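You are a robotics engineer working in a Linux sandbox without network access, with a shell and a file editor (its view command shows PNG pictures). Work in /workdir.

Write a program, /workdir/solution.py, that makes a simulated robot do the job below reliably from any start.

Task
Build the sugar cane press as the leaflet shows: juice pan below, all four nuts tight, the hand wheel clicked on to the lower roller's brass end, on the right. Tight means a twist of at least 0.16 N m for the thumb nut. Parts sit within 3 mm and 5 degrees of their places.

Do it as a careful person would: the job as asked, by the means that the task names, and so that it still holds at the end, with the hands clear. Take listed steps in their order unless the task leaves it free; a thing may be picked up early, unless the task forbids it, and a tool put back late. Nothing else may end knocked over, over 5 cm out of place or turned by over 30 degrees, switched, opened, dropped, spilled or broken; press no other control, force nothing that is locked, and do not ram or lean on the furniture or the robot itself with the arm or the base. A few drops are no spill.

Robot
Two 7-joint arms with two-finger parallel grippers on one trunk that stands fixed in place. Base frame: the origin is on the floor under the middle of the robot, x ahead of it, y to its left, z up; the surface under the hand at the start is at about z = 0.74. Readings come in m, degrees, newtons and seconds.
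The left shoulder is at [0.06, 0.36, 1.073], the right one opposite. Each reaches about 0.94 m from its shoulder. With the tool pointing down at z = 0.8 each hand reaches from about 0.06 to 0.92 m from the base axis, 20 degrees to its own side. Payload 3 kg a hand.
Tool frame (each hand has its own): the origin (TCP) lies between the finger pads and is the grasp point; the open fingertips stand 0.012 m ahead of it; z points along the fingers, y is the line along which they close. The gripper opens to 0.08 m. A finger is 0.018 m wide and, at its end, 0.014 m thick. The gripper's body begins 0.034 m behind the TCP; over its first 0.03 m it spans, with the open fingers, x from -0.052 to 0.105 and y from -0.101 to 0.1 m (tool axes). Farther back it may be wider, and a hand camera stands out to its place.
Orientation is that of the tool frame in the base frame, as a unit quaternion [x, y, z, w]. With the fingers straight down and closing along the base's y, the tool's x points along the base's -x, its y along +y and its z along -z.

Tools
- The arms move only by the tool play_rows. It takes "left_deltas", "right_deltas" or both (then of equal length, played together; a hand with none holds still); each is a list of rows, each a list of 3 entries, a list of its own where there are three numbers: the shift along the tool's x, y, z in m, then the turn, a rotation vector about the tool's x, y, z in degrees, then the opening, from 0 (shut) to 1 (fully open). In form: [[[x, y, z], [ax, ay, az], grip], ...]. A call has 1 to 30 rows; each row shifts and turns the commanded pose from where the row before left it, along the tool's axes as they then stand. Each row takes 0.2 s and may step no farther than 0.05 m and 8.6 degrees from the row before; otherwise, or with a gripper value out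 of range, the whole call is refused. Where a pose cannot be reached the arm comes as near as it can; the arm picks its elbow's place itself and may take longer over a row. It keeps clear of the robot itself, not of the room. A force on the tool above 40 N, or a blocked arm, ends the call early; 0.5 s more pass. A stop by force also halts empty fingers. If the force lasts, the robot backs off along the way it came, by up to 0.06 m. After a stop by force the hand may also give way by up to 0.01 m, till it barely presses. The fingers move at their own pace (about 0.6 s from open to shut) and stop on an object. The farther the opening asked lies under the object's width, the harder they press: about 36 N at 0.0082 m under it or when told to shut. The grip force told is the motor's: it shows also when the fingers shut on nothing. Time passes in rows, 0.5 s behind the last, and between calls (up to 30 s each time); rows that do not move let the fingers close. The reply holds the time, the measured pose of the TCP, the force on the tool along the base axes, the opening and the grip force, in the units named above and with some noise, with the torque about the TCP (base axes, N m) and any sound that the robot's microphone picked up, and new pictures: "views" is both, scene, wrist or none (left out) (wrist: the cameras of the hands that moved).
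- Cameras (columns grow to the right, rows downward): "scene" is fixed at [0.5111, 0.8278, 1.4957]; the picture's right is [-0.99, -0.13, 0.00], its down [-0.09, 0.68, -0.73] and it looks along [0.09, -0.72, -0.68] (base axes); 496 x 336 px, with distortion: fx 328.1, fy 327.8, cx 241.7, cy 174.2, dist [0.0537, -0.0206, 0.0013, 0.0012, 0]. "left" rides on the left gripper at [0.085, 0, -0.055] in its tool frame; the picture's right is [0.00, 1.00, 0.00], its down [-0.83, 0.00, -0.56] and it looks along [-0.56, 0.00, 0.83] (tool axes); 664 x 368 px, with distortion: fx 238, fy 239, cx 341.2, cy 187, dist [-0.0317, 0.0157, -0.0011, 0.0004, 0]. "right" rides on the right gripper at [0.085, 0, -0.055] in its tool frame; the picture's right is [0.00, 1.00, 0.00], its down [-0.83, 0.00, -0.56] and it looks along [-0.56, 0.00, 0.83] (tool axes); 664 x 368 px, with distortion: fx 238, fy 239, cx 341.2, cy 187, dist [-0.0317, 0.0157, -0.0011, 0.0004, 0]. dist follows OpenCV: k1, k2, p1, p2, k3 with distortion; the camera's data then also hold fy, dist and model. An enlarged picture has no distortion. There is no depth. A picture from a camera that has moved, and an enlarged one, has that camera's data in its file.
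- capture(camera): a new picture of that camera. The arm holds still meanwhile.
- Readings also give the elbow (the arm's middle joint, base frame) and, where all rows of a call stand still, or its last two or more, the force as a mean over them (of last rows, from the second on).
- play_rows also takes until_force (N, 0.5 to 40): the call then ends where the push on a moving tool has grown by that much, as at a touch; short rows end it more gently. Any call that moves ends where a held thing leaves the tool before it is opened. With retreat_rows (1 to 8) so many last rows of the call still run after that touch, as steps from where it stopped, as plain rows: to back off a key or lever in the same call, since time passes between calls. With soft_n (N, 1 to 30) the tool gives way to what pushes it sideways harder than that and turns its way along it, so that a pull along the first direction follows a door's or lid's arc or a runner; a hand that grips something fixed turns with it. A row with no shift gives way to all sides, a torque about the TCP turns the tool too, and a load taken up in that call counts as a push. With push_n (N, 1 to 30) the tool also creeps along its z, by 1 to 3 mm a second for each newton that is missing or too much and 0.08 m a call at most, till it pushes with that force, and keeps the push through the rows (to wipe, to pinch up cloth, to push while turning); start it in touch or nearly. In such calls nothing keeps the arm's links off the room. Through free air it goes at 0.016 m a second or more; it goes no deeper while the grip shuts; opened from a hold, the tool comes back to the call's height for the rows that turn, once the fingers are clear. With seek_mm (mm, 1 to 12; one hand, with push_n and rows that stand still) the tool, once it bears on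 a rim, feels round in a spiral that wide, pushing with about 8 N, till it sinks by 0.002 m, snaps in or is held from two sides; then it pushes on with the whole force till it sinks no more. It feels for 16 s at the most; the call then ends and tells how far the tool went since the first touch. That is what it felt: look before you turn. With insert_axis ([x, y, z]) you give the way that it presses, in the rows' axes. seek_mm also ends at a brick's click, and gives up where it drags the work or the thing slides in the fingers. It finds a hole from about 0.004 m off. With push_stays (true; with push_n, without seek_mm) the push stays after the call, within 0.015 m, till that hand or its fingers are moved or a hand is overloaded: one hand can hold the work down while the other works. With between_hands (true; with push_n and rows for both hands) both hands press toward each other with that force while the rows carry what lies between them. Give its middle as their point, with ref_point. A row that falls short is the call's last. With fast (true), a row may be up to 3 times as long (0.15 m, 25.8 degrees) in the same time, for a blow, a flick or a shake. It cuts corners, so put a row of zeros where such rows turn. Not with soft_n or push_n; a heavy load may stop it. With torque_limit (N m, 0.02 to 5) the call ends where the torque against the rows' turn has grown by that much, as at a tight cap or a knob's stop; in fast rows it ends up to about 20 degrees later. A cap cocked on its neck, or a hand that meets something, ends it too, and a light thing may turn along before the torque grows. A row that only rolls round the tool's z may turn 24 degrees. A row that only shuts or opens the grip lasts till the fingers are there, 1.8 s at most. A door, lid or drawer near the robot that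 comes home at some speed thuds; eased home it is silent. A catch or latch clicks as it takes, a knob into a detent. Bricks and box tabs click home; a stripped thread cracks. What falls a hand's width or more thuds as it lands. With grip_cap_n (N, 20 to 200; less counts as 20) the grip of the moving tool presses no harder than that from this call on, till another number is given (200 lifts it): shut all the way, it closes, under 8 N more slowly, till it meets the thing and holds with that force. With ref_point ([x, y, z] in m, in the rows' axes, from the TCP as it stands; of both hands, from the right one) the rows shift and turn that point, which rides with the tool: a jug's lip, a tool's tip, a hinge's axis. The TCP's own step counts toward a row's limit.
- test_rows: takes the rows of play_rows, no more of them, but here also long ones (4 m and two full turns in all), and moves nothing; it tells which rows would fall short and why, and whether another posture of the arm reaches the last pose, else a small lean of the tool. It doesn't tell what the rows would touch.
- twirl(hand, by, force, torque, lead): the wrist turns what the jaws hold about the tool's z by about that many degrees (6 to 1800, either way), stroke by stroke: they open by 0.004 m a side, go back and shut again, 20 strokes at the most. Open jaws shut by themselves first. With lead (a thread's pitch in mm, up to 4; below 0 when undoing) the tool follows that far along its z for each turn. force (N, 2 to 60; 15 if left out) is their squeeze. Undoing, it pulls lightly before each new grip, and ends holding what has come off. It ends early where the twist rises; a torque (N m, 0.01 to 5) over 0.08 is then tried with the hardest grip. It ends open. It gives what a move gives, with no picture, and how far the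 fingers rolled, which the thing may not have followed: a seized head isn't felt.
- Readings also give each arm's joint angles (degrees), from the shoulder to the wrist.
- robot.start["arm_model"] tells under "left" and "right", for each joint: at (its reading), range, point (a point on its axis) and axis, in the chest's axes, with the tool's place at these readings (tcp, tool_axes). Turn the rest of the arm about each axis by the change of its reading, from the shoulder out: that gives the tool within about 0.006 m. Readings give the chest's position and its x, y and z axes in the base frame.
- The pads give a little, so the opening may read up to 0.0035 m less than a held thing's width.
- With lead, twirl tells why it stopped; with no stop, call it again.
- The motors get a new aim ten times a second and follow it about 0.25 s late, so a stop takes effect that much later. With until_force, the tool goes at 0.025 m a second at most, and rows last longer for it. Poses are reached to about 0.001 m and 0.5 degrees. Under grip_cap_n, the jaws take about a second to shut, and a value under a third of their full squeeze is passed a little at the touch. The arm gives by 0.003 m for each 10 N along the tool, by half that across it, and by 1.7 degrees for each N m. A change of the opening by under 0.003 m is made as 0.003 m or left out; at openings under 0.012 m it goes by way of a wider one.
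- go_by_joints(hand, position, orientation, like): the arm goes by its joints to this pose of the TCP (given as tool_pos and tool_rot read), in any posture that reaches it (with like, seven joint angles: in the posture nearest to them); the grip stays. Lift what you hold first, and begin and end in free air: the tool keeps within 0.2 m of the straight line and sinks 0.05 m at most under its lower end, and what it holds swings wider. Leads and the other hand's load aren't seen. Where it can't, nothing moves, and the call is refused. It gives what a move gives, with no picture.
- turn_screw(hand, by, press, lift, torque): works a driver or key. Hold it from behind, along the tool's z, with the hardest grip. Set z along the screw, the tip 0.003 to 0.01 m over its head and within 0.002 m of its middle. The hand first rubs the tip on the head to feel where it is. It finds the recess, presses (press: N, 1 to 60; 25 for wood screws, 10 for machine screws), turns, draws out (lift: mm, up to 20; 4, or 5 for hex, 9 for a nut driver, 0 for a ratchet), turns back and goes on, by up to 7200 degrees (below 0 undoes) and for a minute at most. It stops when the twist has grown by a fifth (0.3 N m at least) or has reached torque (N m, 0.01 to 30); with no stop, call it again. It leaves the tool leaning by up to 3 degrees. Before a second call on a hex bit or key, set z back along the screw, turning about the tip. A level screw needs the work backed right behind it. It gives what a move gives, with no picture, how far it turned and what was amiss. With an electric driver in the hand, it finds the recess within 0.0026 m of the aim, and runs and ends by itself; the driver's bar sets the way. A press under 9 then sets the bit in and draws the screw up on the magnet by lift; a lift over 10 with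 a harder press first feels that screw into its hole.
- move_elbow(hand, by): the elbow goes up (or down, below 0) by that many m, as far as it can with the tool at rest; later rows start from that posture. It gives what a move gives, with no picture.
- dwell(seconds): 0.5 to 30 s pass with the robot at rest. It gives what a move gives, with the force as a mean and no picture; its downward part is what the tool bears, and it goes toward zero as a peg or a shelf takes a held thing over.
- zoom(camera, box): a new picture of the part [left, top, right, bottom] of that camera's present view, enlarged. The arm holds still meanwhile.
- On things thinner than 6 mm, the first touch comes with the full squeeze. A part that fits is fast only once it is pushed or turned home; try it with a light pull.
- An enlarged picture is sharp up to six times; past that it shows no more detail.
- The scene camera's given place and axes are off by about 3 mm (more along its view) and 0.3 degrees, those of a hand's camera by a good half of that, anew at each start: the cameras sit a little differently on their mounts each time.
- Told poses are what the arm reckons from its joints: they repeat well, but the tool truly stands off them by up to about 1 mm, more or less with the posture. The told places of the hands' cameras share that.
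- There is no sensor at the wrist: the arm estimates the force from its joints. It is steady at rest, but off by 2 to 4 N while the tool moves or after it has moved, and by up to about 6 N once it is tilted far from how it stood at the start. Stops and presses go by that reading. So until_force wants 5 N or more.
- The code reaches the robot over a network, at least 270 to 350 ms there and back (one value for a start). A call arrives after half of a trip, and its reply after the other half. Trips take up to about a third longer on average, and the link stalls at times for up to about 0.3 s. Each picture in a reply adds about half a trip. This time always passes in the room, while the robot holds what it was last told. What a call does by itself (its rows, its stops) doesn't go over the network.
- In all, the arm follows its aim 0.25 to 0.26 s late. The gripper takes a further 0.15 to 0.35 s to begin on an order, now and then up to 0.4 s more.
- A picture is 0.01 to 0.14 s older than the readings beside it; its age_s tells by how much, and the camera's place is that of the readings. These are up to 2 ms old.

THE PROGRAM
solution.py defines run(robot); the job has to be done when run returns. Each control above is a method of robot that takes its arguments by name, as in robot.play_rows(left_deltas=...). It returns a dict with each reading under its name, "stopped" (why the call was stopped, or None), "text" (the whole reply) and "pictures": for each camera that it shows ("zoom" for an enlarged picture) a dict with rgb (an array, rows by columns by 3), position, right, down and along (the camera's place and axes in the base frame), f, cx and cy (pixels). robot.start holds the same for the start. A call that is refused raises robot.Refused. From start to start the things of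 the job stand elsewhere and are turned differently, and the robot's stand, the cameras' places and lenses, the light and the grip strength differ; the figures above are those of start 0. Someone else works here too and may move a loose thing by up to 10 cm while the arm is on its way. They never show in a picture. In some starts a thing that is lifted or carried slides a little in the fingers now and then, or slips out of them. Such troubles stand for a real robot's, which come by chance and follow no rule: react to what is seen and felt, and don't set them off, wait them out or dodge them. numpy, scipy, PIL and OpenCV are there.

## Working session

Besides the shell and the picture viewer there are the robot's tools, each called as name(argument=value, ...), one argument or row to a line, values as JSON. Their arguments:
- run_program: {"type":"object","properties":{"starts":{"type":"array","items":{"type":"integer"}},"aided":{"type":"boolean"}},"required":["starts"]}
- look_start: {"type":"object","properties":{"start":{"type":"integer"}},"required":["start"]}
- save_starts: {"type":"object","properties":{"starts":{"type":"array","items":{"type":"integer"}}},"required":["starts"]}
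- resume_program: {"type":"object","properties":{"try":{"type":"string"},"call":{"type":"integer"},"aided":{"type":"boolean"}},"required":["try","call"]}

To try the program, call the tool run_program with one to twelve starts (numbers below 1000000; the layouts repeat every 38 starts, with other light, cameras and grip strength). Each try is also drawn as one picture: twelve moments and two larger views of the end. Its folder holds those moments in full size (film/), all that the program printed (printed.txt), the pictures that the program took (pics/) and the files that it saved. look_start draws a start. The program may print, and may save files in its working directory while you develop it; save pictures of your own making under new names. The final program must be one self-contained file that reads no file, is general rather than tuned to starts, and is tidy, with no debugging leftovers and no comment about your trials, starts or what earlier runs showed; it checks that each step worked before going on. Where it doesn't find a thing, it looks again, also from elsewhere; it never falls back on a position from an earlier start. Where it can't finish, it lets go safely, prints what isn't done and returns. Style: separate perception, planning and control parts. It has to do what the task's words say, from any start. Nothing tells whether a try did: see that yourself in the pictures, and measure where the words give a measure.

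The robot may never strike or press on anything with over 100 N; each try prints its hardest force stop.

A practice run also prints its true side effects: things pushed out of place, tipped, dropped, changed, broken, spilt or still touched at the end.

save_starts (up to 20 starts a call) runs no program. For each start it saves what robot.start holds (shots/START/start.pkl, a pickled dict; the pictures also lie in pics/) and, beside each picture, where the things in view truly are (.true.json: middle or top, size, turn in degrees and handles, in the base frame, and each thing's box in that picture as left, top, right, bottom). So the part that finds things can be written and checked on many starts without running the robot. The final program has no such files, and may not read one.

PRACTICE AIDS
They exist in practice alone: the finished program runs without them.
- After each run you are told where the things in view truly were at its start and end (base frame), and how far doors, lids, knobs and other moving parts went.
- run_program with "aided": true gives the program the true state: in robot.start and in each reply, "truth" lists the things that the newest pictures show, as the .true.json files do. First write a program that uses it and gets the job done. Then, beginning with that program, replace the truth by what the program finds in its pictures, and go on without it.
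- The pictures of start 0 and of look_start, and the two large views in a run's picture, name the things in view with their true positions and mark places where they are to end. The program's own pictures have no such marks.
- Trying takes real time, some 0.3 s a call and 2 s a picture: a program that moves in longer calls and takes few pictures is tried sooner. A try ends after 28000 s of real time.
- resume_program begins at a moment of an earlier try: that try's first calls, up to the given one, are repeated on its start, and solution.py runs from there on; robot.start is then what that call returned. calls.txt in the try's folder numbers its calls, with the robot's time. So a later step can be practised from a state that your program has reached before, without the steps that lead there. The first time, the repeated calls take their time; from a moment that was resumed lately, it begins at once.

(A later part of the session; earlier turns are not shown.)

```bash
cd /workdir && cat src/d_planning.py | tail -n +421
```

```text
    def is_in_press(self, point):
        x, y, _ = carry(inverse(self.frame), point)
        return abs(x) < 0.088 and abs(y) < 0.085

    def is_on_table(self, point):
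        x, y, _ = carry(inverse(self.frame), point)
        abreast = self.ground[np.abs(self.ground[:, 1] - point[1]) < 0.25, 0]
        behind_edge = point[0] > abreast.min() - GROUND_STEP / 2 if len(abreast) else x > -0.42
        return behind_edge and x < 0.28 and abs(y) < 0.8 and not self.is_in_press(point)

    def is_backdrop(self, tool, thing):
        """Whether the hand's camera would see a part, even a tall one, against the table."""
        eye = (tool @ CAMERA)[:3, 3]
        top = np.array([*thing.position[:2], TABLE + min(thing.kind.length, 0.085)])
        return self.is_on_table(top + (top - eye) * (top[2] - TABLE) / max(eye[2] - top[2], 0.01))

    def missing(self):
        return [kind for kind in LOOSE_KINDS if sum(thing.kind is kind for thing in self.things) < kind.count]

    def add(self, finds):
        """Takes in new finds. Of two in one place, or of too many of a kind, the surer ones stay."""
        things = [thing for thing in self.things if thing.seated]
        for thing in sorted(self.loose() + finds, key=lambda thing: -thing.sureness):
            wanted = sum(other.kind is thing.kind for other in things) < thing.kind.count
            if wanted and not any(distance(thing.pose, other.pose) < 0.45 * (thing.kind.size + other.kind.size)
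                                  for other in things if not other.seated):
                things.append(thing)
        self.things = things

    def note_stands(self):
        for thing in self.loose():
            if thing.kind in STANDS and abs(thing.position[2] - TABLE - thing.kind.rests[0][2, 3]) < 0.002:
                self.stands[thing.kind] = shift(*thing.position) @ turn(Z, bearing_of(thing.pose[:3, 1]) - 90)

    def has_ground(self, point):
        return np.linalg.norm((self.ground - point)[:, :2], axis=1).min(initial=1.0) < 2 * GROUND_STEP

    def free_spots(self, radius, spacing, near, *without):
        """Middles of free circles on the table.

        The roomy ones near a place come first, as far as they are within both arms' reach and well away from the edge.
        """
        def on_ground(points, reach):
            patches = cKDTree(self.ground).query_ball_point(points, reach, return_length=True)
            return patches / np.pi * (GROUND_STEP / reach) ** 2

        points = self.ground[on_ground(self.ground, radius) > 0.9]
        clearance = cKDTree(self.room(*without).balls[:, :2]).query(points[:, :2])[0] - radius
        farthest = np.hypot(points[:, 0] - 0.06, np.abs(points[:, 1]) + 0.36)
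        merit = (np.minimum(clearance, 0.07) - 0.05 * np.linalg.norm(points - near, axis=1)
                 - 0.2 * np.clip(farthest - 0.74, 0, 0.2) + 0.12 * on_ground(points, 0.1))
        merit[(clearance < 0.012) | (np.linalg.norm(points - self.frame[:3, 3], axis=1) < 0.15 + radius)] = -np.inf
        while merit.max(initial=-np.inf) > -np.inf:
            point = points[np.argmax(merit)]
            merit[np.linalg.norm(points - point, axis=1) < spacing] = -np.inf
            yield point


@dataclass
class Stance:
    """A hand on a part, with a measure of how awkward that is."""
    side: str
    cost: float
    part: np.ndarray
    tool: np.ndarray
    short: float       # how far before that pose the hand has to stop
    posture: Posture   # of the arm before it goes in

    @property
    def outer(self):
        return self.posture.tool


@dataclass
class Transfer:
    """A part is taken and brought to its seat or to another place."""
    thing: Thing
    grip: Grip
    take: Stance
    put: Stance
    cost: float
    to_seat: bool = False

    @property
    def load(self):
        return Load(self.thing.kind, inverse(self.grip.pose), self.grip.width)


@dataclass
class Drag:
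    """A part slides over the table under a fingertip. The wheel is pinched by its rim, to slide or to swivel."""
    thing: Thing
    press: Stance
    opening: float
    motion: np.ndarray   # of hand and part, in the base frame


def way_in(room, tool, opening, entry, most_short):
    """How far before its pose the hand must stop on its way in (or None), and the least gap till there."""
    length = np.linalg.norm(entry)
    near = np.arange(0, most_short + 0.001, 0.004)
    gap, short = 1.0, None
    for left in np.concatenate([np.linspace(near[-1], length, 5)[1:], near[::-1]]):
        here = room.hand_gap(moved(tool, entry * left / length), opening)
        if here < WORK_MARGIN:
            break
        gap, short = min(gap, here), left if left <= near[-1] else None
    return short, gap


def all_round(point, lays):
    return [shift(*point) @ turn(Z, heading) @ lay for lay in lays for heading in range(0, 360, 30)]


def by_cost(options):
    return sorted(options, key=lambda option: option.cost)


class Planner:
    """Chooses the hand, the grip and, where a part can't go straight to its seat, a detour."""

    def __init__(self, arms, scene):
        self.arms, self.scene = arms, scene
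        self.failed = []   # stances that went wrong
        self.visited = []  # poses in which a part has been set down; to do so again would lead in a circle

    def forget(self):
        self.failed, self.visited = [], []

    def is_repeat(self, part):
        return any(distance(part, other) < 0.01 and part[2, :3] @ other[2, :3] > 0.7 for other in self.visited)

    # ---- Where a hand can be ----

    def stances(self, room, part, tool, opening, entry, most_short=0.0):
        """The hands that can come in along the entry to a tool pose."""
        lean = angle_between(-Z, tool[:3, 2])
        arms = {side: arm for side, arm in self.arms.items() if lean < 80 and arm.may_reach(tool)}
        short, gap = way_in(room, tool, opening, entry, most_short) if arms else (None, 0.0)
        for side, arm in arms.items() if short is not None else ():
            failures = sum(1 if distance(other.tool, tool) < 0.01 and swing(other.tool, tool) < 10 else 0.5
                           for other in self.failed if other.side == side and distance(other.tool, tool) < 0.05)
            inner = failures < 2 and arm.reach_afresh(moved(tool, entry * short / np.linalg.norm(entry)))
            outer = inner and arm.reach(moved(tool, entry), inner.joints, rounds=15)
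            if outer and min(room.wrist_gap(inner), room.wrist_gap(outer)) > 0.006:
                cost = max(arm.strain(inner), arm.strain(outer)) + lean / 60 + 0.005 / gap + short * 20 + 2 * failures
                yield Stance(side, cost + 2 * abs(tool[2, 1]), part, tool, short, outer)

    def table_stances(self, room, kind, parts, grip):
        tools = [part @ grip.pose for part in parts]
        slant = 0.6 if kind in (*ROLLERS, WHEEL) else 0.3   # how steeply the jaws may close
        return by_cost(stance for part, tool in zip(parts, tools)
                       if abs(tool[2, 1]) < slant and (part[2, 2] > 0.85 or not grip.hangs)
                       for stance in self.stances(room, part, tool, grip.width + JAW_ROOM, way_up(kind, tool)))

    def takes(self, room, thing, grip):
        parts = [thing.pose @ symmetry for symmetry in HANDLING[thing.kind].symmetries]
        return self.table_stances(room, thing.kind, parts, grip)

    def seat_stances(self, room, kind, seat, grip):
        handling = HANDLING[kind]
        parts = [self.scene.frame @ seat @ symmetry for symmetry in handling.symmetries if grip.seats]
        return by_cost(stance for part in parts for stance in self.stances(
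            room, part, part @ grip.pose, grip.width + RELEASE_ROOM, handling.entry, handling.short))

    def holds(self, room, thing):
        """The grips with which a part can be taken, the handy ones first, each with its stances."""
        options = ((grip, self.takes(room, thing, grip)) for grip in HANDLING[thing.kind].grips)
        return ((grip, takes) for grip, takes in options if takes)

    # ---- Transfers ----

    def can_carry(self, room, transfer):
        """Whether the hand gets to the part, and with it to the other end, directly or by way of the open air."""
        arm, start, end = self.arms[transfer.take.side], transfer.take.posture, transfer.put.posture
        width, load = transfer.grip.width, transfer.load
        if not any(ways_home(arm, room, start, width, load)):
            return False
        return (any(routes(arm, room, start.joints, start.tool, end.tool, width, load))
                or any(ways_home(arm, room, end, width, load)))

    def best_transfer(self, room, thing, holds, puts_for, busy_side=None, to_beat=np.inf):
        """The easiest way to take a part and bring it to one of the stances that its grip allows, or None."""
        best = None
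        for grip, takes in holds:
            if 2 * grip.awkwardness + GOOD_ENOUGH > to_beat:
                break
            options = [Transfer(thing, grip, take, put,
                                grip.awkwardness + take.cost + put.cost + 0.3 * (take.side != busy_side)
                                + abs(take.posture.joints[6] - put.posture.joints[6]) / 300)
                       for put in puts_for(grip) if not self.is_repeat(put.part)
                       for take in takes if take.side == put.side]
            for option in by_cost(options)[:3]:
                if option.cost < to_beat and self.can_carry(room, option):
                    best, to_beat = option, option.cost
        return best

    def seating(self, things, seat, busy_side=None):
        """A transfer that takes one of the parts straight to the seat, or None."""
        best = None
        for thing in things:
            room = self.scene.room(thing)
            puts_for = functools.partial(self.seat_stances, room, thing.kind, seat)
            best = self.best_transfer(room, thing, self.holds(room, thing), puts_for,
                                      busy_side, best.cost if best else np.inf) or best
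        return best and replace(best, to_seat=True)

    def seat_visit(self, kind, seat):
        """A transfer with nothing to carry, for a part that is in its seat; or None."""
        room = self.scene.room()
        options = [Transfer(Thing(kind, put.part), grip, put, put, grip.awkwardness + put.cost, True)
                   for grip in HANDLING[kind].grips for put in self.seat_stances(room, kind, seat, grip)]
        return next(iter(by_cost(options)), None)

    def places(self, kind, lays, near, *without):
        """Groups of poses in which a part can be set down; for the wheel, its holder comes first."""
        if kind is WHEEL and kind in self.scene.stands:
            yield from ([self.scene.stands[kind] @ turn(Z, end)] for end in (0, 180))
        spots = self.scene.free_spots(np.linalg.norm(kind.balls[:, :3], axis=1).max(), 0.06, near, *without)
        yield from (all_round(point, lays) for point in itertools.islice(spots, 12 if lays else 0))

    def relays(self, thing, lays, least=0.0):
        """A few transfers that take a part to roomy places, at least that far from where it is."""
        room = self.scene.room(thing)
        holds = list(self.holds(room, thing))
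        transfers = (self.best_transfer(room, thing, holds,
                                        functools.partial(self.table_stances, room, thing.kind, parts))
                     for parts in self.places(thing.kind, lays, thing.position, thing)
                     if distance(parts[0], thing.pose) >= least)
        return itertools.islice(filter(None, transfers), 4 if holds else 0)

    def handovers(self, thing, seat):
        """Transfers to any place, however tight, where a hand that can seat the part can take it."""
        kind, room, handling = thing.kind, self.scene.room(thing), HANDLING[thing.kind]
        holds = list(self.holds(room, thing))
        seatings = [(grip, {put.side for put in self.seat_stances(room, kind, seat, grip)}) for grip in handling.grips]
        seatings = [(grip, sides) for grip, sides in seatings if sides]
        for point in self.scene.free_spots(kind.size / 2, 0.03, thing.position, thing) if holds and seatings else ():
            parts = [part for part in all_round(point, handling.lays[:1]) if room.part_gap(kind, part) > 0.008 and any(
                take.side in sides for grip, sides in seatings for take in self.takes(room, Thing(kind, part), grip))]
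            yield from filter(None, [self.best_transfer(room, thing, holds,
                                                        functools.partial(self.table_stances, room, kind, parts))])

    def set_downs(self, side, load, near):
        """Stances in which a hand can get rid of what it holds, if need be with the part just over the table."""
        handling, room = HANDLING[load.kind], self.scene.room()
        grip = Grip(inverse(load.pose), load.width, 0)
        for lift, lays in itertools.product((0, 0.01), (handling.lays, handling.halfway, load.kind.rests[1:])):
            for parts in self.places(load.kind, [moved(lay, Z * lift) for lay in lays], near):
                yield from [stance for stance in self.table_stances(room, load.kind, parts, grip)
                            if stance.side == side][:2]

    # ---- Drags ----

    def presses(self, room, thing):
        """Ways to put the shut fingers, or one of the open ones, on top of a part: (stance, opening)."""
        handling, top, found = HANDLING[thing.kind], carry(thing.pose, thing.kind.corners)[:, 2].max(), []
        tilts = (15, -15, 30, -30, 45) if handling.tippy else (0, 15, -15, 30, -30, 45)
        for touch, heading, tilt, finger in itertools.product(handling.touches, range(0, 360, 15), tilts, (0, -1, 1)):
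            tool, opening = pointing(heading, tilt), 0.078 * abs(finger)
            tip = tool[:3, :3] @ (-0.009 * np.sign(tilt), finger * (opening / 2 + 0.007), 0.012)
            tool = placed(tool, carry(thing.pose, touch) * (1, 1, 0) + Z * top - tip)
            if room.hand_gap(tool, opening) > WORK_MARGIN:
                found += [(stance, opening) for stance in self.stances(room, thing.pose, tool, opening, Z * HOVER)]
        return found

    def pinches(self, room, thing):
        """Ways to take a lying wheel by its rim, between two spokes: (stance, opening)."""
        opening, spots = 2 * RIM_TUBE + 0.008, [turn(Y, angle)[:3, 2] * RIM for angle in range(30, 360, 60)]
        tools = [placed(pointing(bearing_of(point - thing.position) + side * 90, tilt),
                        (*point[:2], max(point[2], TABLE + 0.018)))
                 for point in carry(thing.pose, spots) for side in SIDES for tilt in both_ways(0, 15, 30)
                 if abs(thing.pose[2, 1]) > 0.7]
        return [(stance, opening) for tool in tools
                for stance in self.stances(room, thing.pose, tool, opening, Z * HOVER)]

    def drags(self, thing, is_goal):
        """Drags to places, well apart, where the part meets a test; the short ones first.

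        A tall part goes only lengthwise, and one that tips easily is touched a little behind its middle.
        """
        kind, room, ends = thing.kind, self.scene.room(thing), []
        behind = 0.4 * STROKE * HANDLING[kind].tippy
        presses = sorted((self.pinches if kind is WHEEL else self.presses)(room, thing),
                         key=lambda press: press[0].cost + 5 * press[1])
        margin, height = min(room.part_gap(kind, thing.pose) - 0.0003, WORK_MARGIN), 2 * (thing.position[2] - TABLE)
        ways = [(turn(Z, bearing_of(thing.pose[:3, 0]) + angle)[:3, 0], presses) for angle in np.arange(0, 360, 7.5)
                if kind is WHEEL or height * abs(np.sin(np.radians(angle))) < 0.0225]
        for length in np.arange(0.01, 0.2, 0.01):
            ways = [(way, [(press, opening) for press, opening in presses
                           if room.hand_gap(moved(press.tool, way * length), opening) > WORK_MARGIN])
                    for way, presses in ways
                    if presses and room.part_gap(kind, moved(thing.pose, way * length)) >= margin]
            for way, presses in ways:
                spare = Thing(kind, moved(thing.pose, way * (length - 0.005)))   # the part may lag behind the finger
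                is_new = all(distance(spare.pose, end) > 0.015 for end in ends)
                if presses and is_new and self.scene.has_ground(spare.position) and is_goal(room, spare):
                    drags = (Drag(thing, replace(press, tool=moved(press.tool, -way * behind)), opening,
                                  shift(*way * length)) for press, opening in presses)
                    for drag in itertools.islice((drag for drag in drags if self.can_drag(room, drag)), 1):
                        ends.append(spare.pose)
                        yield drag

    def swivels(self, thing):
        """Drags that turn the wheel by the top of its rim, and its holder with it; that is done only once."""
        holder, room = self.scene.stands.get(thing.kind), self.scene.room(thing)
        in_holder = thing.kind is WHEEL and holder is not None and distance(holder, thing.pose) < 0.01
        if in_holder and not self.scene.holder_turned:
            motions = [holder @ turn(Z, angle) @ inverse(holder) for angle in both_ways(14, 22)]
            drags = (Drag(thing, take, grip.width + JAW_ROOM, motion) for motion in motions
                     for grip, takes in self.holds(room, thing) if grip.hangs for take in takes)
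            yield from (drag for drag in drags if self.can_drag(room, drag))

    def can_drag(self, room, drag):
        press, arm, end = drag.press, self.arms[drag.press.side], drag.motion @ drag.press.tool
        poses = glide(press.outer, press.tool) + glide(press.tool, end) + glide(end, moved(end, Z * HOVER))
        return (follow(arm, room, press.posture.joints, poses, drag.opening, WORK_MARGIN, None, 5) is not None
                and any(ways_home(arm, room, press.posture, drag.opening, None)))

    def remoteness(self, thing):
        return min(np.linalg.norm(thing.position - arm.shoulder) for arm in self.arms.values())

    # ---- Detours ----

    @staticmethod
    def after(move, test):
        """What a test gives with the part where the move would leave it."""
        thing, pose = move.thing, move.thing.pose
        thing.pose = move.motion @ pose if isinstance(move, Drag) else settled(thing.kind, move.put.part)
        outcome = test()
        thing.pose = pose
        return outcome

    def blockers(self, kind, seat):
        """The loose parts in the way of taking or seating a part of this kind, fewest first; then its neighbours."""
        loose, groups = self.scene.loose(), []
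        bare = self.scene.room(*loose)
        rooms = {other: Room(other.balls(), bare.wall) for other in loose}
        for thing, grip in itertools.product(self.scene.loose(kind), HANDLING[kind].grips):
            puts = self.seat_stances(bare, kind, seat, grip)[:4]
            for take, put in itertools.product(self.takes(bare, thing, grip)[:4], puts or [None]):
                tools = [take.tool, moved(take.tool, Z * HOVER / 2)] + ([moved(put.tool, Z * put.short)] if put else [])
                group = [other for other in loose if other is not thing and (
                    min(rooms[other].hand_gap(tool, grip.width + JAW_ROOM) for tool in tools) < WORK_MARGIN
                    or rooms[other].part_gap(kind, self.scene.frame @ seat) < 0.001)]
                direct = put and put.side == take.side
                groups.append((not direct, len(group) + (WHEEL in [other.kind for other in group]), take.cost, group))
        in_the_way = [thing for *_, group in sorted(groups, key=lambda entry: entry[:3]) for thing in group]
        neighbours = [other for thing in self.scene.loose(kind) for other in loose
                      if other is not thing and distance(other.pose, thing.pose) < 0.1 + other.kind.length / 2]
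        return list(dict.fromkeys(in_the_way + neighbours))

    def next_move(self, kind, seat, busy_side=None):
        """The transfer to the seat; failing that, the plainest move that makes one possible; or None."""
        things, handling = self.scene.loose(kind), HANDLING[kind]

        def seats():
            return self.seating(things, seat, busy_side)

        def nears(thing):
            return seats() or any(self.after(move, seats) for move in self.relays(thing, handling.lays))

        def turns(thing):
            return (move for move in self.relays(thing, handling.halfway) if self.after(move, lambda: nears(thing)))

        def detours(thing):
            toppled = thing.pose[2, 2] < 0.9
            drags = itertools.islice(self.drags(thing, lambda room, part: any(self.holds(room, part))), 8)
            slides = (move for move in itertools.chain(self.swivels(thing), drags)
                      if self.after(move, lambda: nears(thing) or (toppled and any(turns(thing)))))
            return itertools.chain(turns(thing), slides) if toppled else itertools.chain(slides, turns(thing))

        def moves():
            yield seats()
            yield from (move for thing in things
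                        for move in self.relays(thing, handling.lays) if self.after(move, seats))
            yield from (move for thing in things for move in detours(thing))
            clearings = [move for other in self.blockers(kind, seat)[:3]
                         for move in itertools.islice(self.relays(other, HANDLING[other.kind].lays, least=0.08), 2)]
            yield from (move for move in clearings if self.after(move, seats))
            yield from (move for thing in things if thing.pose[2, 2] > 0.9
                        for move in self.handovers(thing, seat) if self.after(move, seats))
            for gain, thing in itertools.product((0.08, 0.05, 0.02, 0.008), things):
                if self.remoteness(thing) > 0.85:
                    yield from self.drags(thing, lambda _, part: self.remoteness(part) < self.remoteness(thing) - gain)
            yield from clearings
            for gain, thing in itertools.product((0.05, 0.02), things):
                yield from self.drags(thing, lambda room, part: room.elbow_room(part) > room.elbow_room(thing) + gain)

        return next(filter(None, moves()), None)
```

```bash
cd /workdir && cat src/e_control.py src/a_geometry.py
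```

```text
# ============================================================================
# Control
# ============================================================================

FULL_OPENING = 0.08
EMPTY = 0.0012    # shut fingers that read less than this hold nothing
TOUCH = 7.0       # newtons at which a careful move stops
OPEN_AIR = 1.04   # the height above which the arm may swing freely


class Trouble(Exception):
    """A step went wrong; the job looks again and has another go."""


class Slip(Trouble):
    """A part slipped in the fingers or out of them, which says nothing against the plan."""


def rows_through(poses, opening):
    steps = [inverse(last) @ pose for last, pose in zip(poses, poses[1:])]
    grip = float(np.clip(opening / FULL_OPENING, 0, 1))
    return [[step[:3, 3].tolist(), rotation_vector(step).tolist(), grip] for step in steps]


class Hand:
    """Drives one arm with its gripper and its camera."""

    def __init__(self, robot, side, arm):
        self.robot, self.side, self.arm = robot, side, arm
        self.lens = robot.start["pictures"][side]
        self.sounds = ""
        self.read(robot.start)
        self.aim = self.pose            # the pose that the motors were last told
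        self.opening = self.width       # as last asked for
        self.load = None
        self.correction = np.eye(4)     # from the camera's told place to its true one
        self.wood = None                # the table's tone in this camera
        self.frame = None               # the frame's pose as this hand sees it

    def read(self, reply):
        self.pose = shift(*reply[self.side + "_tool_pos"])
        self.pose[:3, :3] = Rotation.from_quat(reply[self.side + "_tool_rot"]).as_matrix()
        self.joints = np.array(reply[self.side + "_joint angles"], float)
        self.force = np.array(reply[self.side + "_force"])
        self.width = reply[self.side + "_grip_width"]
        self.sounds += str(reply.get("heard") or "")

    def order(self, control, **arguments):
        """Calls one of the robot's controls and checks the hold; tells why the call was stopped, if it was."""
        try:
            reply = control(**arguments)
        except self.robot.Refused as refusal:
            raise Trouble(f"the robot refused an order: {refusal}") from None
        self.read(reply)
        load = self.load
        if load and abs(self.width - load.width) > min(0.005, load.width / 2):
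            self.aim, self.load = self.pose, replace(load, width=self.width) if self.width > EMPTY else None
            raise Slip(f"the {load.kind.name} slipped")
        return reply["stopped"] or ""

    def send_rows(self, poses, **options):
        return self.order(self.robot.play_rows,
                          **{self.side + "_deltas": rows_through([self.aim] + poses, self.opening)}, **options)

    # ---- Moving ----

    def play(self, poses, **options):
        """Goes through the poses; tells why it stopped early, if it did."""
        strides = []
        for last, pose in zip([self.aim] + poses, poses):
            count = 1 + int(max(distance(last, pose) / 0.047, swing(last, pose) / 8.3))
            strides += [blend(last, pose, (index + 1) / count) for index in range(count)]
        while strides:
            batch, strides = strides[:30], strides[30:]
            stopped = self.send_rows(batch, **options)
            if stopped or distance(batch[-1], self.pose) > 0.008 or swing(batch[-1], self.pose) > 3:
                self.aim = self.pose
                return stopped or "it fell short"
            # The readings scatter round the aim, so they correct it only by a part.
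            self.aim = batch[-1] if strides else blend(batch[-1], self.pose, 0.2)
        return ""

    def run_through(self, poses):
        stopped = self.play(poses)
        if stopped:
            raise Trouble(f"the {self.side} hand did not get through: {stopped}")

    def move(self, *poses, stride=0.03):
        """Goes in straight lines from pose to pose, with a halt at each corner."""
        legs = [glide(start, end, stride=stride)[1::2] + [end] for start, end in zip((self.aim,) + poses, poses)]
        self.run_through([pose for leg in legs for pose in leg][:-1])

    def feel(self, pose, force=TOUCH, stride=0.005):
        """Moves slowly toward a pose; tells whether it touched something on the way."""
        return bool(self.play(glide(self.aim, pose, stride=stride)[1::2], until_force=force))

    def nudge(self, step):
        """Shifts the aim by a small step, whether or not the tool can follow; the arm's give makes a force of it."""
        poses = [moved(self.aim, step * part / 3) for part in (1, 2, 3)]
        self.aim = self.pose if self.send_rows(poses) else poses[-1]

    def seek(self, direction, reach):
        """Presses lightly that way and feels round for a hole."""
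        self.send_rows([self.aim] * 5, push_n=7, seek_mm=1000 * reach,
                       insert_axis=(direction @ self.pose[:3, :3]).tolist())
        self.aim = self.pose

    def set_opening(self, opening):
        self.opening = opening
        self.play([self.aim])

    def rest(self):
        self.order(self.robot.dwell, seconds=0.5)

    def twirl(self, **options):
        stopped = self.order(self.robot.twirl, hand=self.side, **options)
        self.aim, self.opening = self.pose, self.width
        return stopped

    # ---- Going round things ----

    def take_first(self, ways):
        """Goes along the first of the ways that the robot says it can follow; tells whether there was one."""
        for poses, _ in itertools.islice(ways, 4):
            rows = rows_through([self.aim] + poses[::-1][::len(poses) // 30 + 1][::-1], self.opening)
            if "would fall short" not in self.robot.test_rows(**{self.side + "_deltas": rows})["text"]:
                self.run_through(poses[1::2])
                return True
        return False

    def travel(self, pose, room):
        """Goes to a pose, if need be changing the arm's posture in the open air; tells whether it found a way."""
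        arm, opening = self.arm, max(self.width, self.opening)
        if self.take_first(routes(arm, room, self.joints, self.aim, pose, opening, self.load)):
            return True
        goal = arm.reach_afresh(pose)
        way_back, home = next(ways_home(arm, room, goal, opening, self.load) if goal else iter(()), (None, None))
        if home is None:
            return False
        if not self.take_first(ways_home(arm, room, replace(home, joints=self.joints, tool=self.aim),
                                         opening, self.load)):
            self.play(glide(self.aim, moved(self.aim, Z * max(OPEN_AIR + 0.02 - self.aim[2, 3], 0)))[1::2])
        if self.pose[2, 3] < OPEN_AIR:
            return False
        self.order(self.robot.go_by_joints, hand=self.side, position=home.tool[:3, 3].tolist(),
                   orientation=Rotation.from_matrix(home.tool[:3, :3]).as_quat().tolist(), like=home.joints.tolist())
        self.aim = self.pose
        return self.take_first(itertools.chain([(way_back[-2::-1] + [pose], goal)],
                                               routes(arm, room, self.joints, self.aim, pose, opening, self.load)))

    # ---- Looking ----

    def view(self, points=None):
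        """A picture of all that the camera sees, or an enlarged one round the points."""
        height, width = self.lens["rgb"].shape[:2]
        limits = np.array([0, 0, width, height])
        if points is not None:
            local = carry(inverse(self.pose @ CAMERA), points)
            pixels = local[:, :2] / np.maximum(local[:, 2:], 0.01) * self.lens["f"] + (self.lens["cx"], self.lens["cy"])
            pixels = np.clip(pixels, 0, (width, height))
            middle = (pixels.max(axis=0) + pixels.min(axis=0)) / 2
            half = np.maximum(np.ptp(pixels, axis=0) / 2 + 18, 55)
            limits = np.clip(np.concatenate([middle - half, middle + half]), 0, (width, height) * 2)
        picture = self.robot.zoom(camera=self.side, box=[int(limit) for limit in limits])["pictures"]["zoom"]
        if self.wood is None:
            self.wood = table_tone(picture["rgb"])
        return View(picture, self.correction, self.wood, self.width)
"""Builds the sugar cane press in the order of its leaflet.

Parts of this file: geometry, perception, planning, control and the job itself.
Lengths are in metres and angles in degrees; a pose is a 4 x 4 matrix.
"""
import contextlib
import functools
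import itertools
from dataclasses import dataclass, replace

import cv2
import numpy as np
from scipy.optimize import least_squares
from scipy.spatial import cKDTree
from scipy.spatial.transform import Rotation

# ============================================================================
# Geometry
# ============================================================================

X, Y, Z = np.eye(3)


def shift(x=0.0, y=0.0, z=0.0):
    pose = np.eye(4)
    pose[:3, 3] = x, y, z
    return pose


def turn(axis, degrees=1.0):
    pose = np.eye(4)
    pose[:3, :3] = cv2.Rodrigues(np.radians(degrees) * np.asarray(axis, float))[0]
    return pose


def placed(pose, position):
    """The same orientation at another position."""
    pose = pose.copy()
    pose[:3, 3] = position
    return pose


def moved(pose, step):
    """The same orientation after a step in the base frame."""
    return placed(pose, pose[:3, 3] + step)


def inverse(pose):
    result = np.eye(4)
    result[:3, :3] = pose[:3, :3].T
    result[:3, 3] = -pose[:3, :3].T @ pose[:3, 3]
    return result


def carry(pose, points):
    return np.asarray(points, float) @ pose[:3, :3].T + pose[:3, 3]


def rotation_vector(matrix):
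    return Rotation.from_matrix(matrix[:3, :3]).as_rotvec(degrees=True)


def angle_between(a, b):
    return np.degrees(np.arctan2(np.linalg.norm(np.cross(a, b)), np.dot(a, b)))


def distance(a, b):
    return np.linalg.norm(a[:3, 3] - b[:3, 3])


def swing(a, b):
    """The angle between two orientations."""
    return np.degrees(np.arccos(np.clip((np.sum(a[:3, :3] * b[:3, :3]) - 1) / 2, -1, 1)))


def blend(a, b, part):
    """The pose that lies that part of the way from a to b."""
    return placed(a @ turn(rotation_vector(inverse(a) @ b), part), a[:3, 3] + (b[:3, 3] - a[:3, 3]) * part)


def bearing_of(vector):
    return np.degrees(np.arctan2(vector[1], vector[0]))


def wrap(degrees):
    return (degrees + 180.0) % 360.0 - 180.0


def box(x, y, z):
    """Corners of a box, given its two limits on each axis."""
    return np.array(list(itertools.product(x, y, z)), float)


def lathe(axis, profile, centre=(0, 0, 0), sides=32):
    """Corners of a convex round solid; profile lists (place on the axis, radius)."""
    u, v = np.roll(axis, 1), np.roll(axis, 2)
    angles = np.linspace(0, 2 * np.pi, sides, endpoint=False)
    circle = np.outer(np.cos(angles), u) + np.outer(np.sin(angles), v)
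    return np.vstack([centre + axis * at + radius * circle for at, radius in profile])
```

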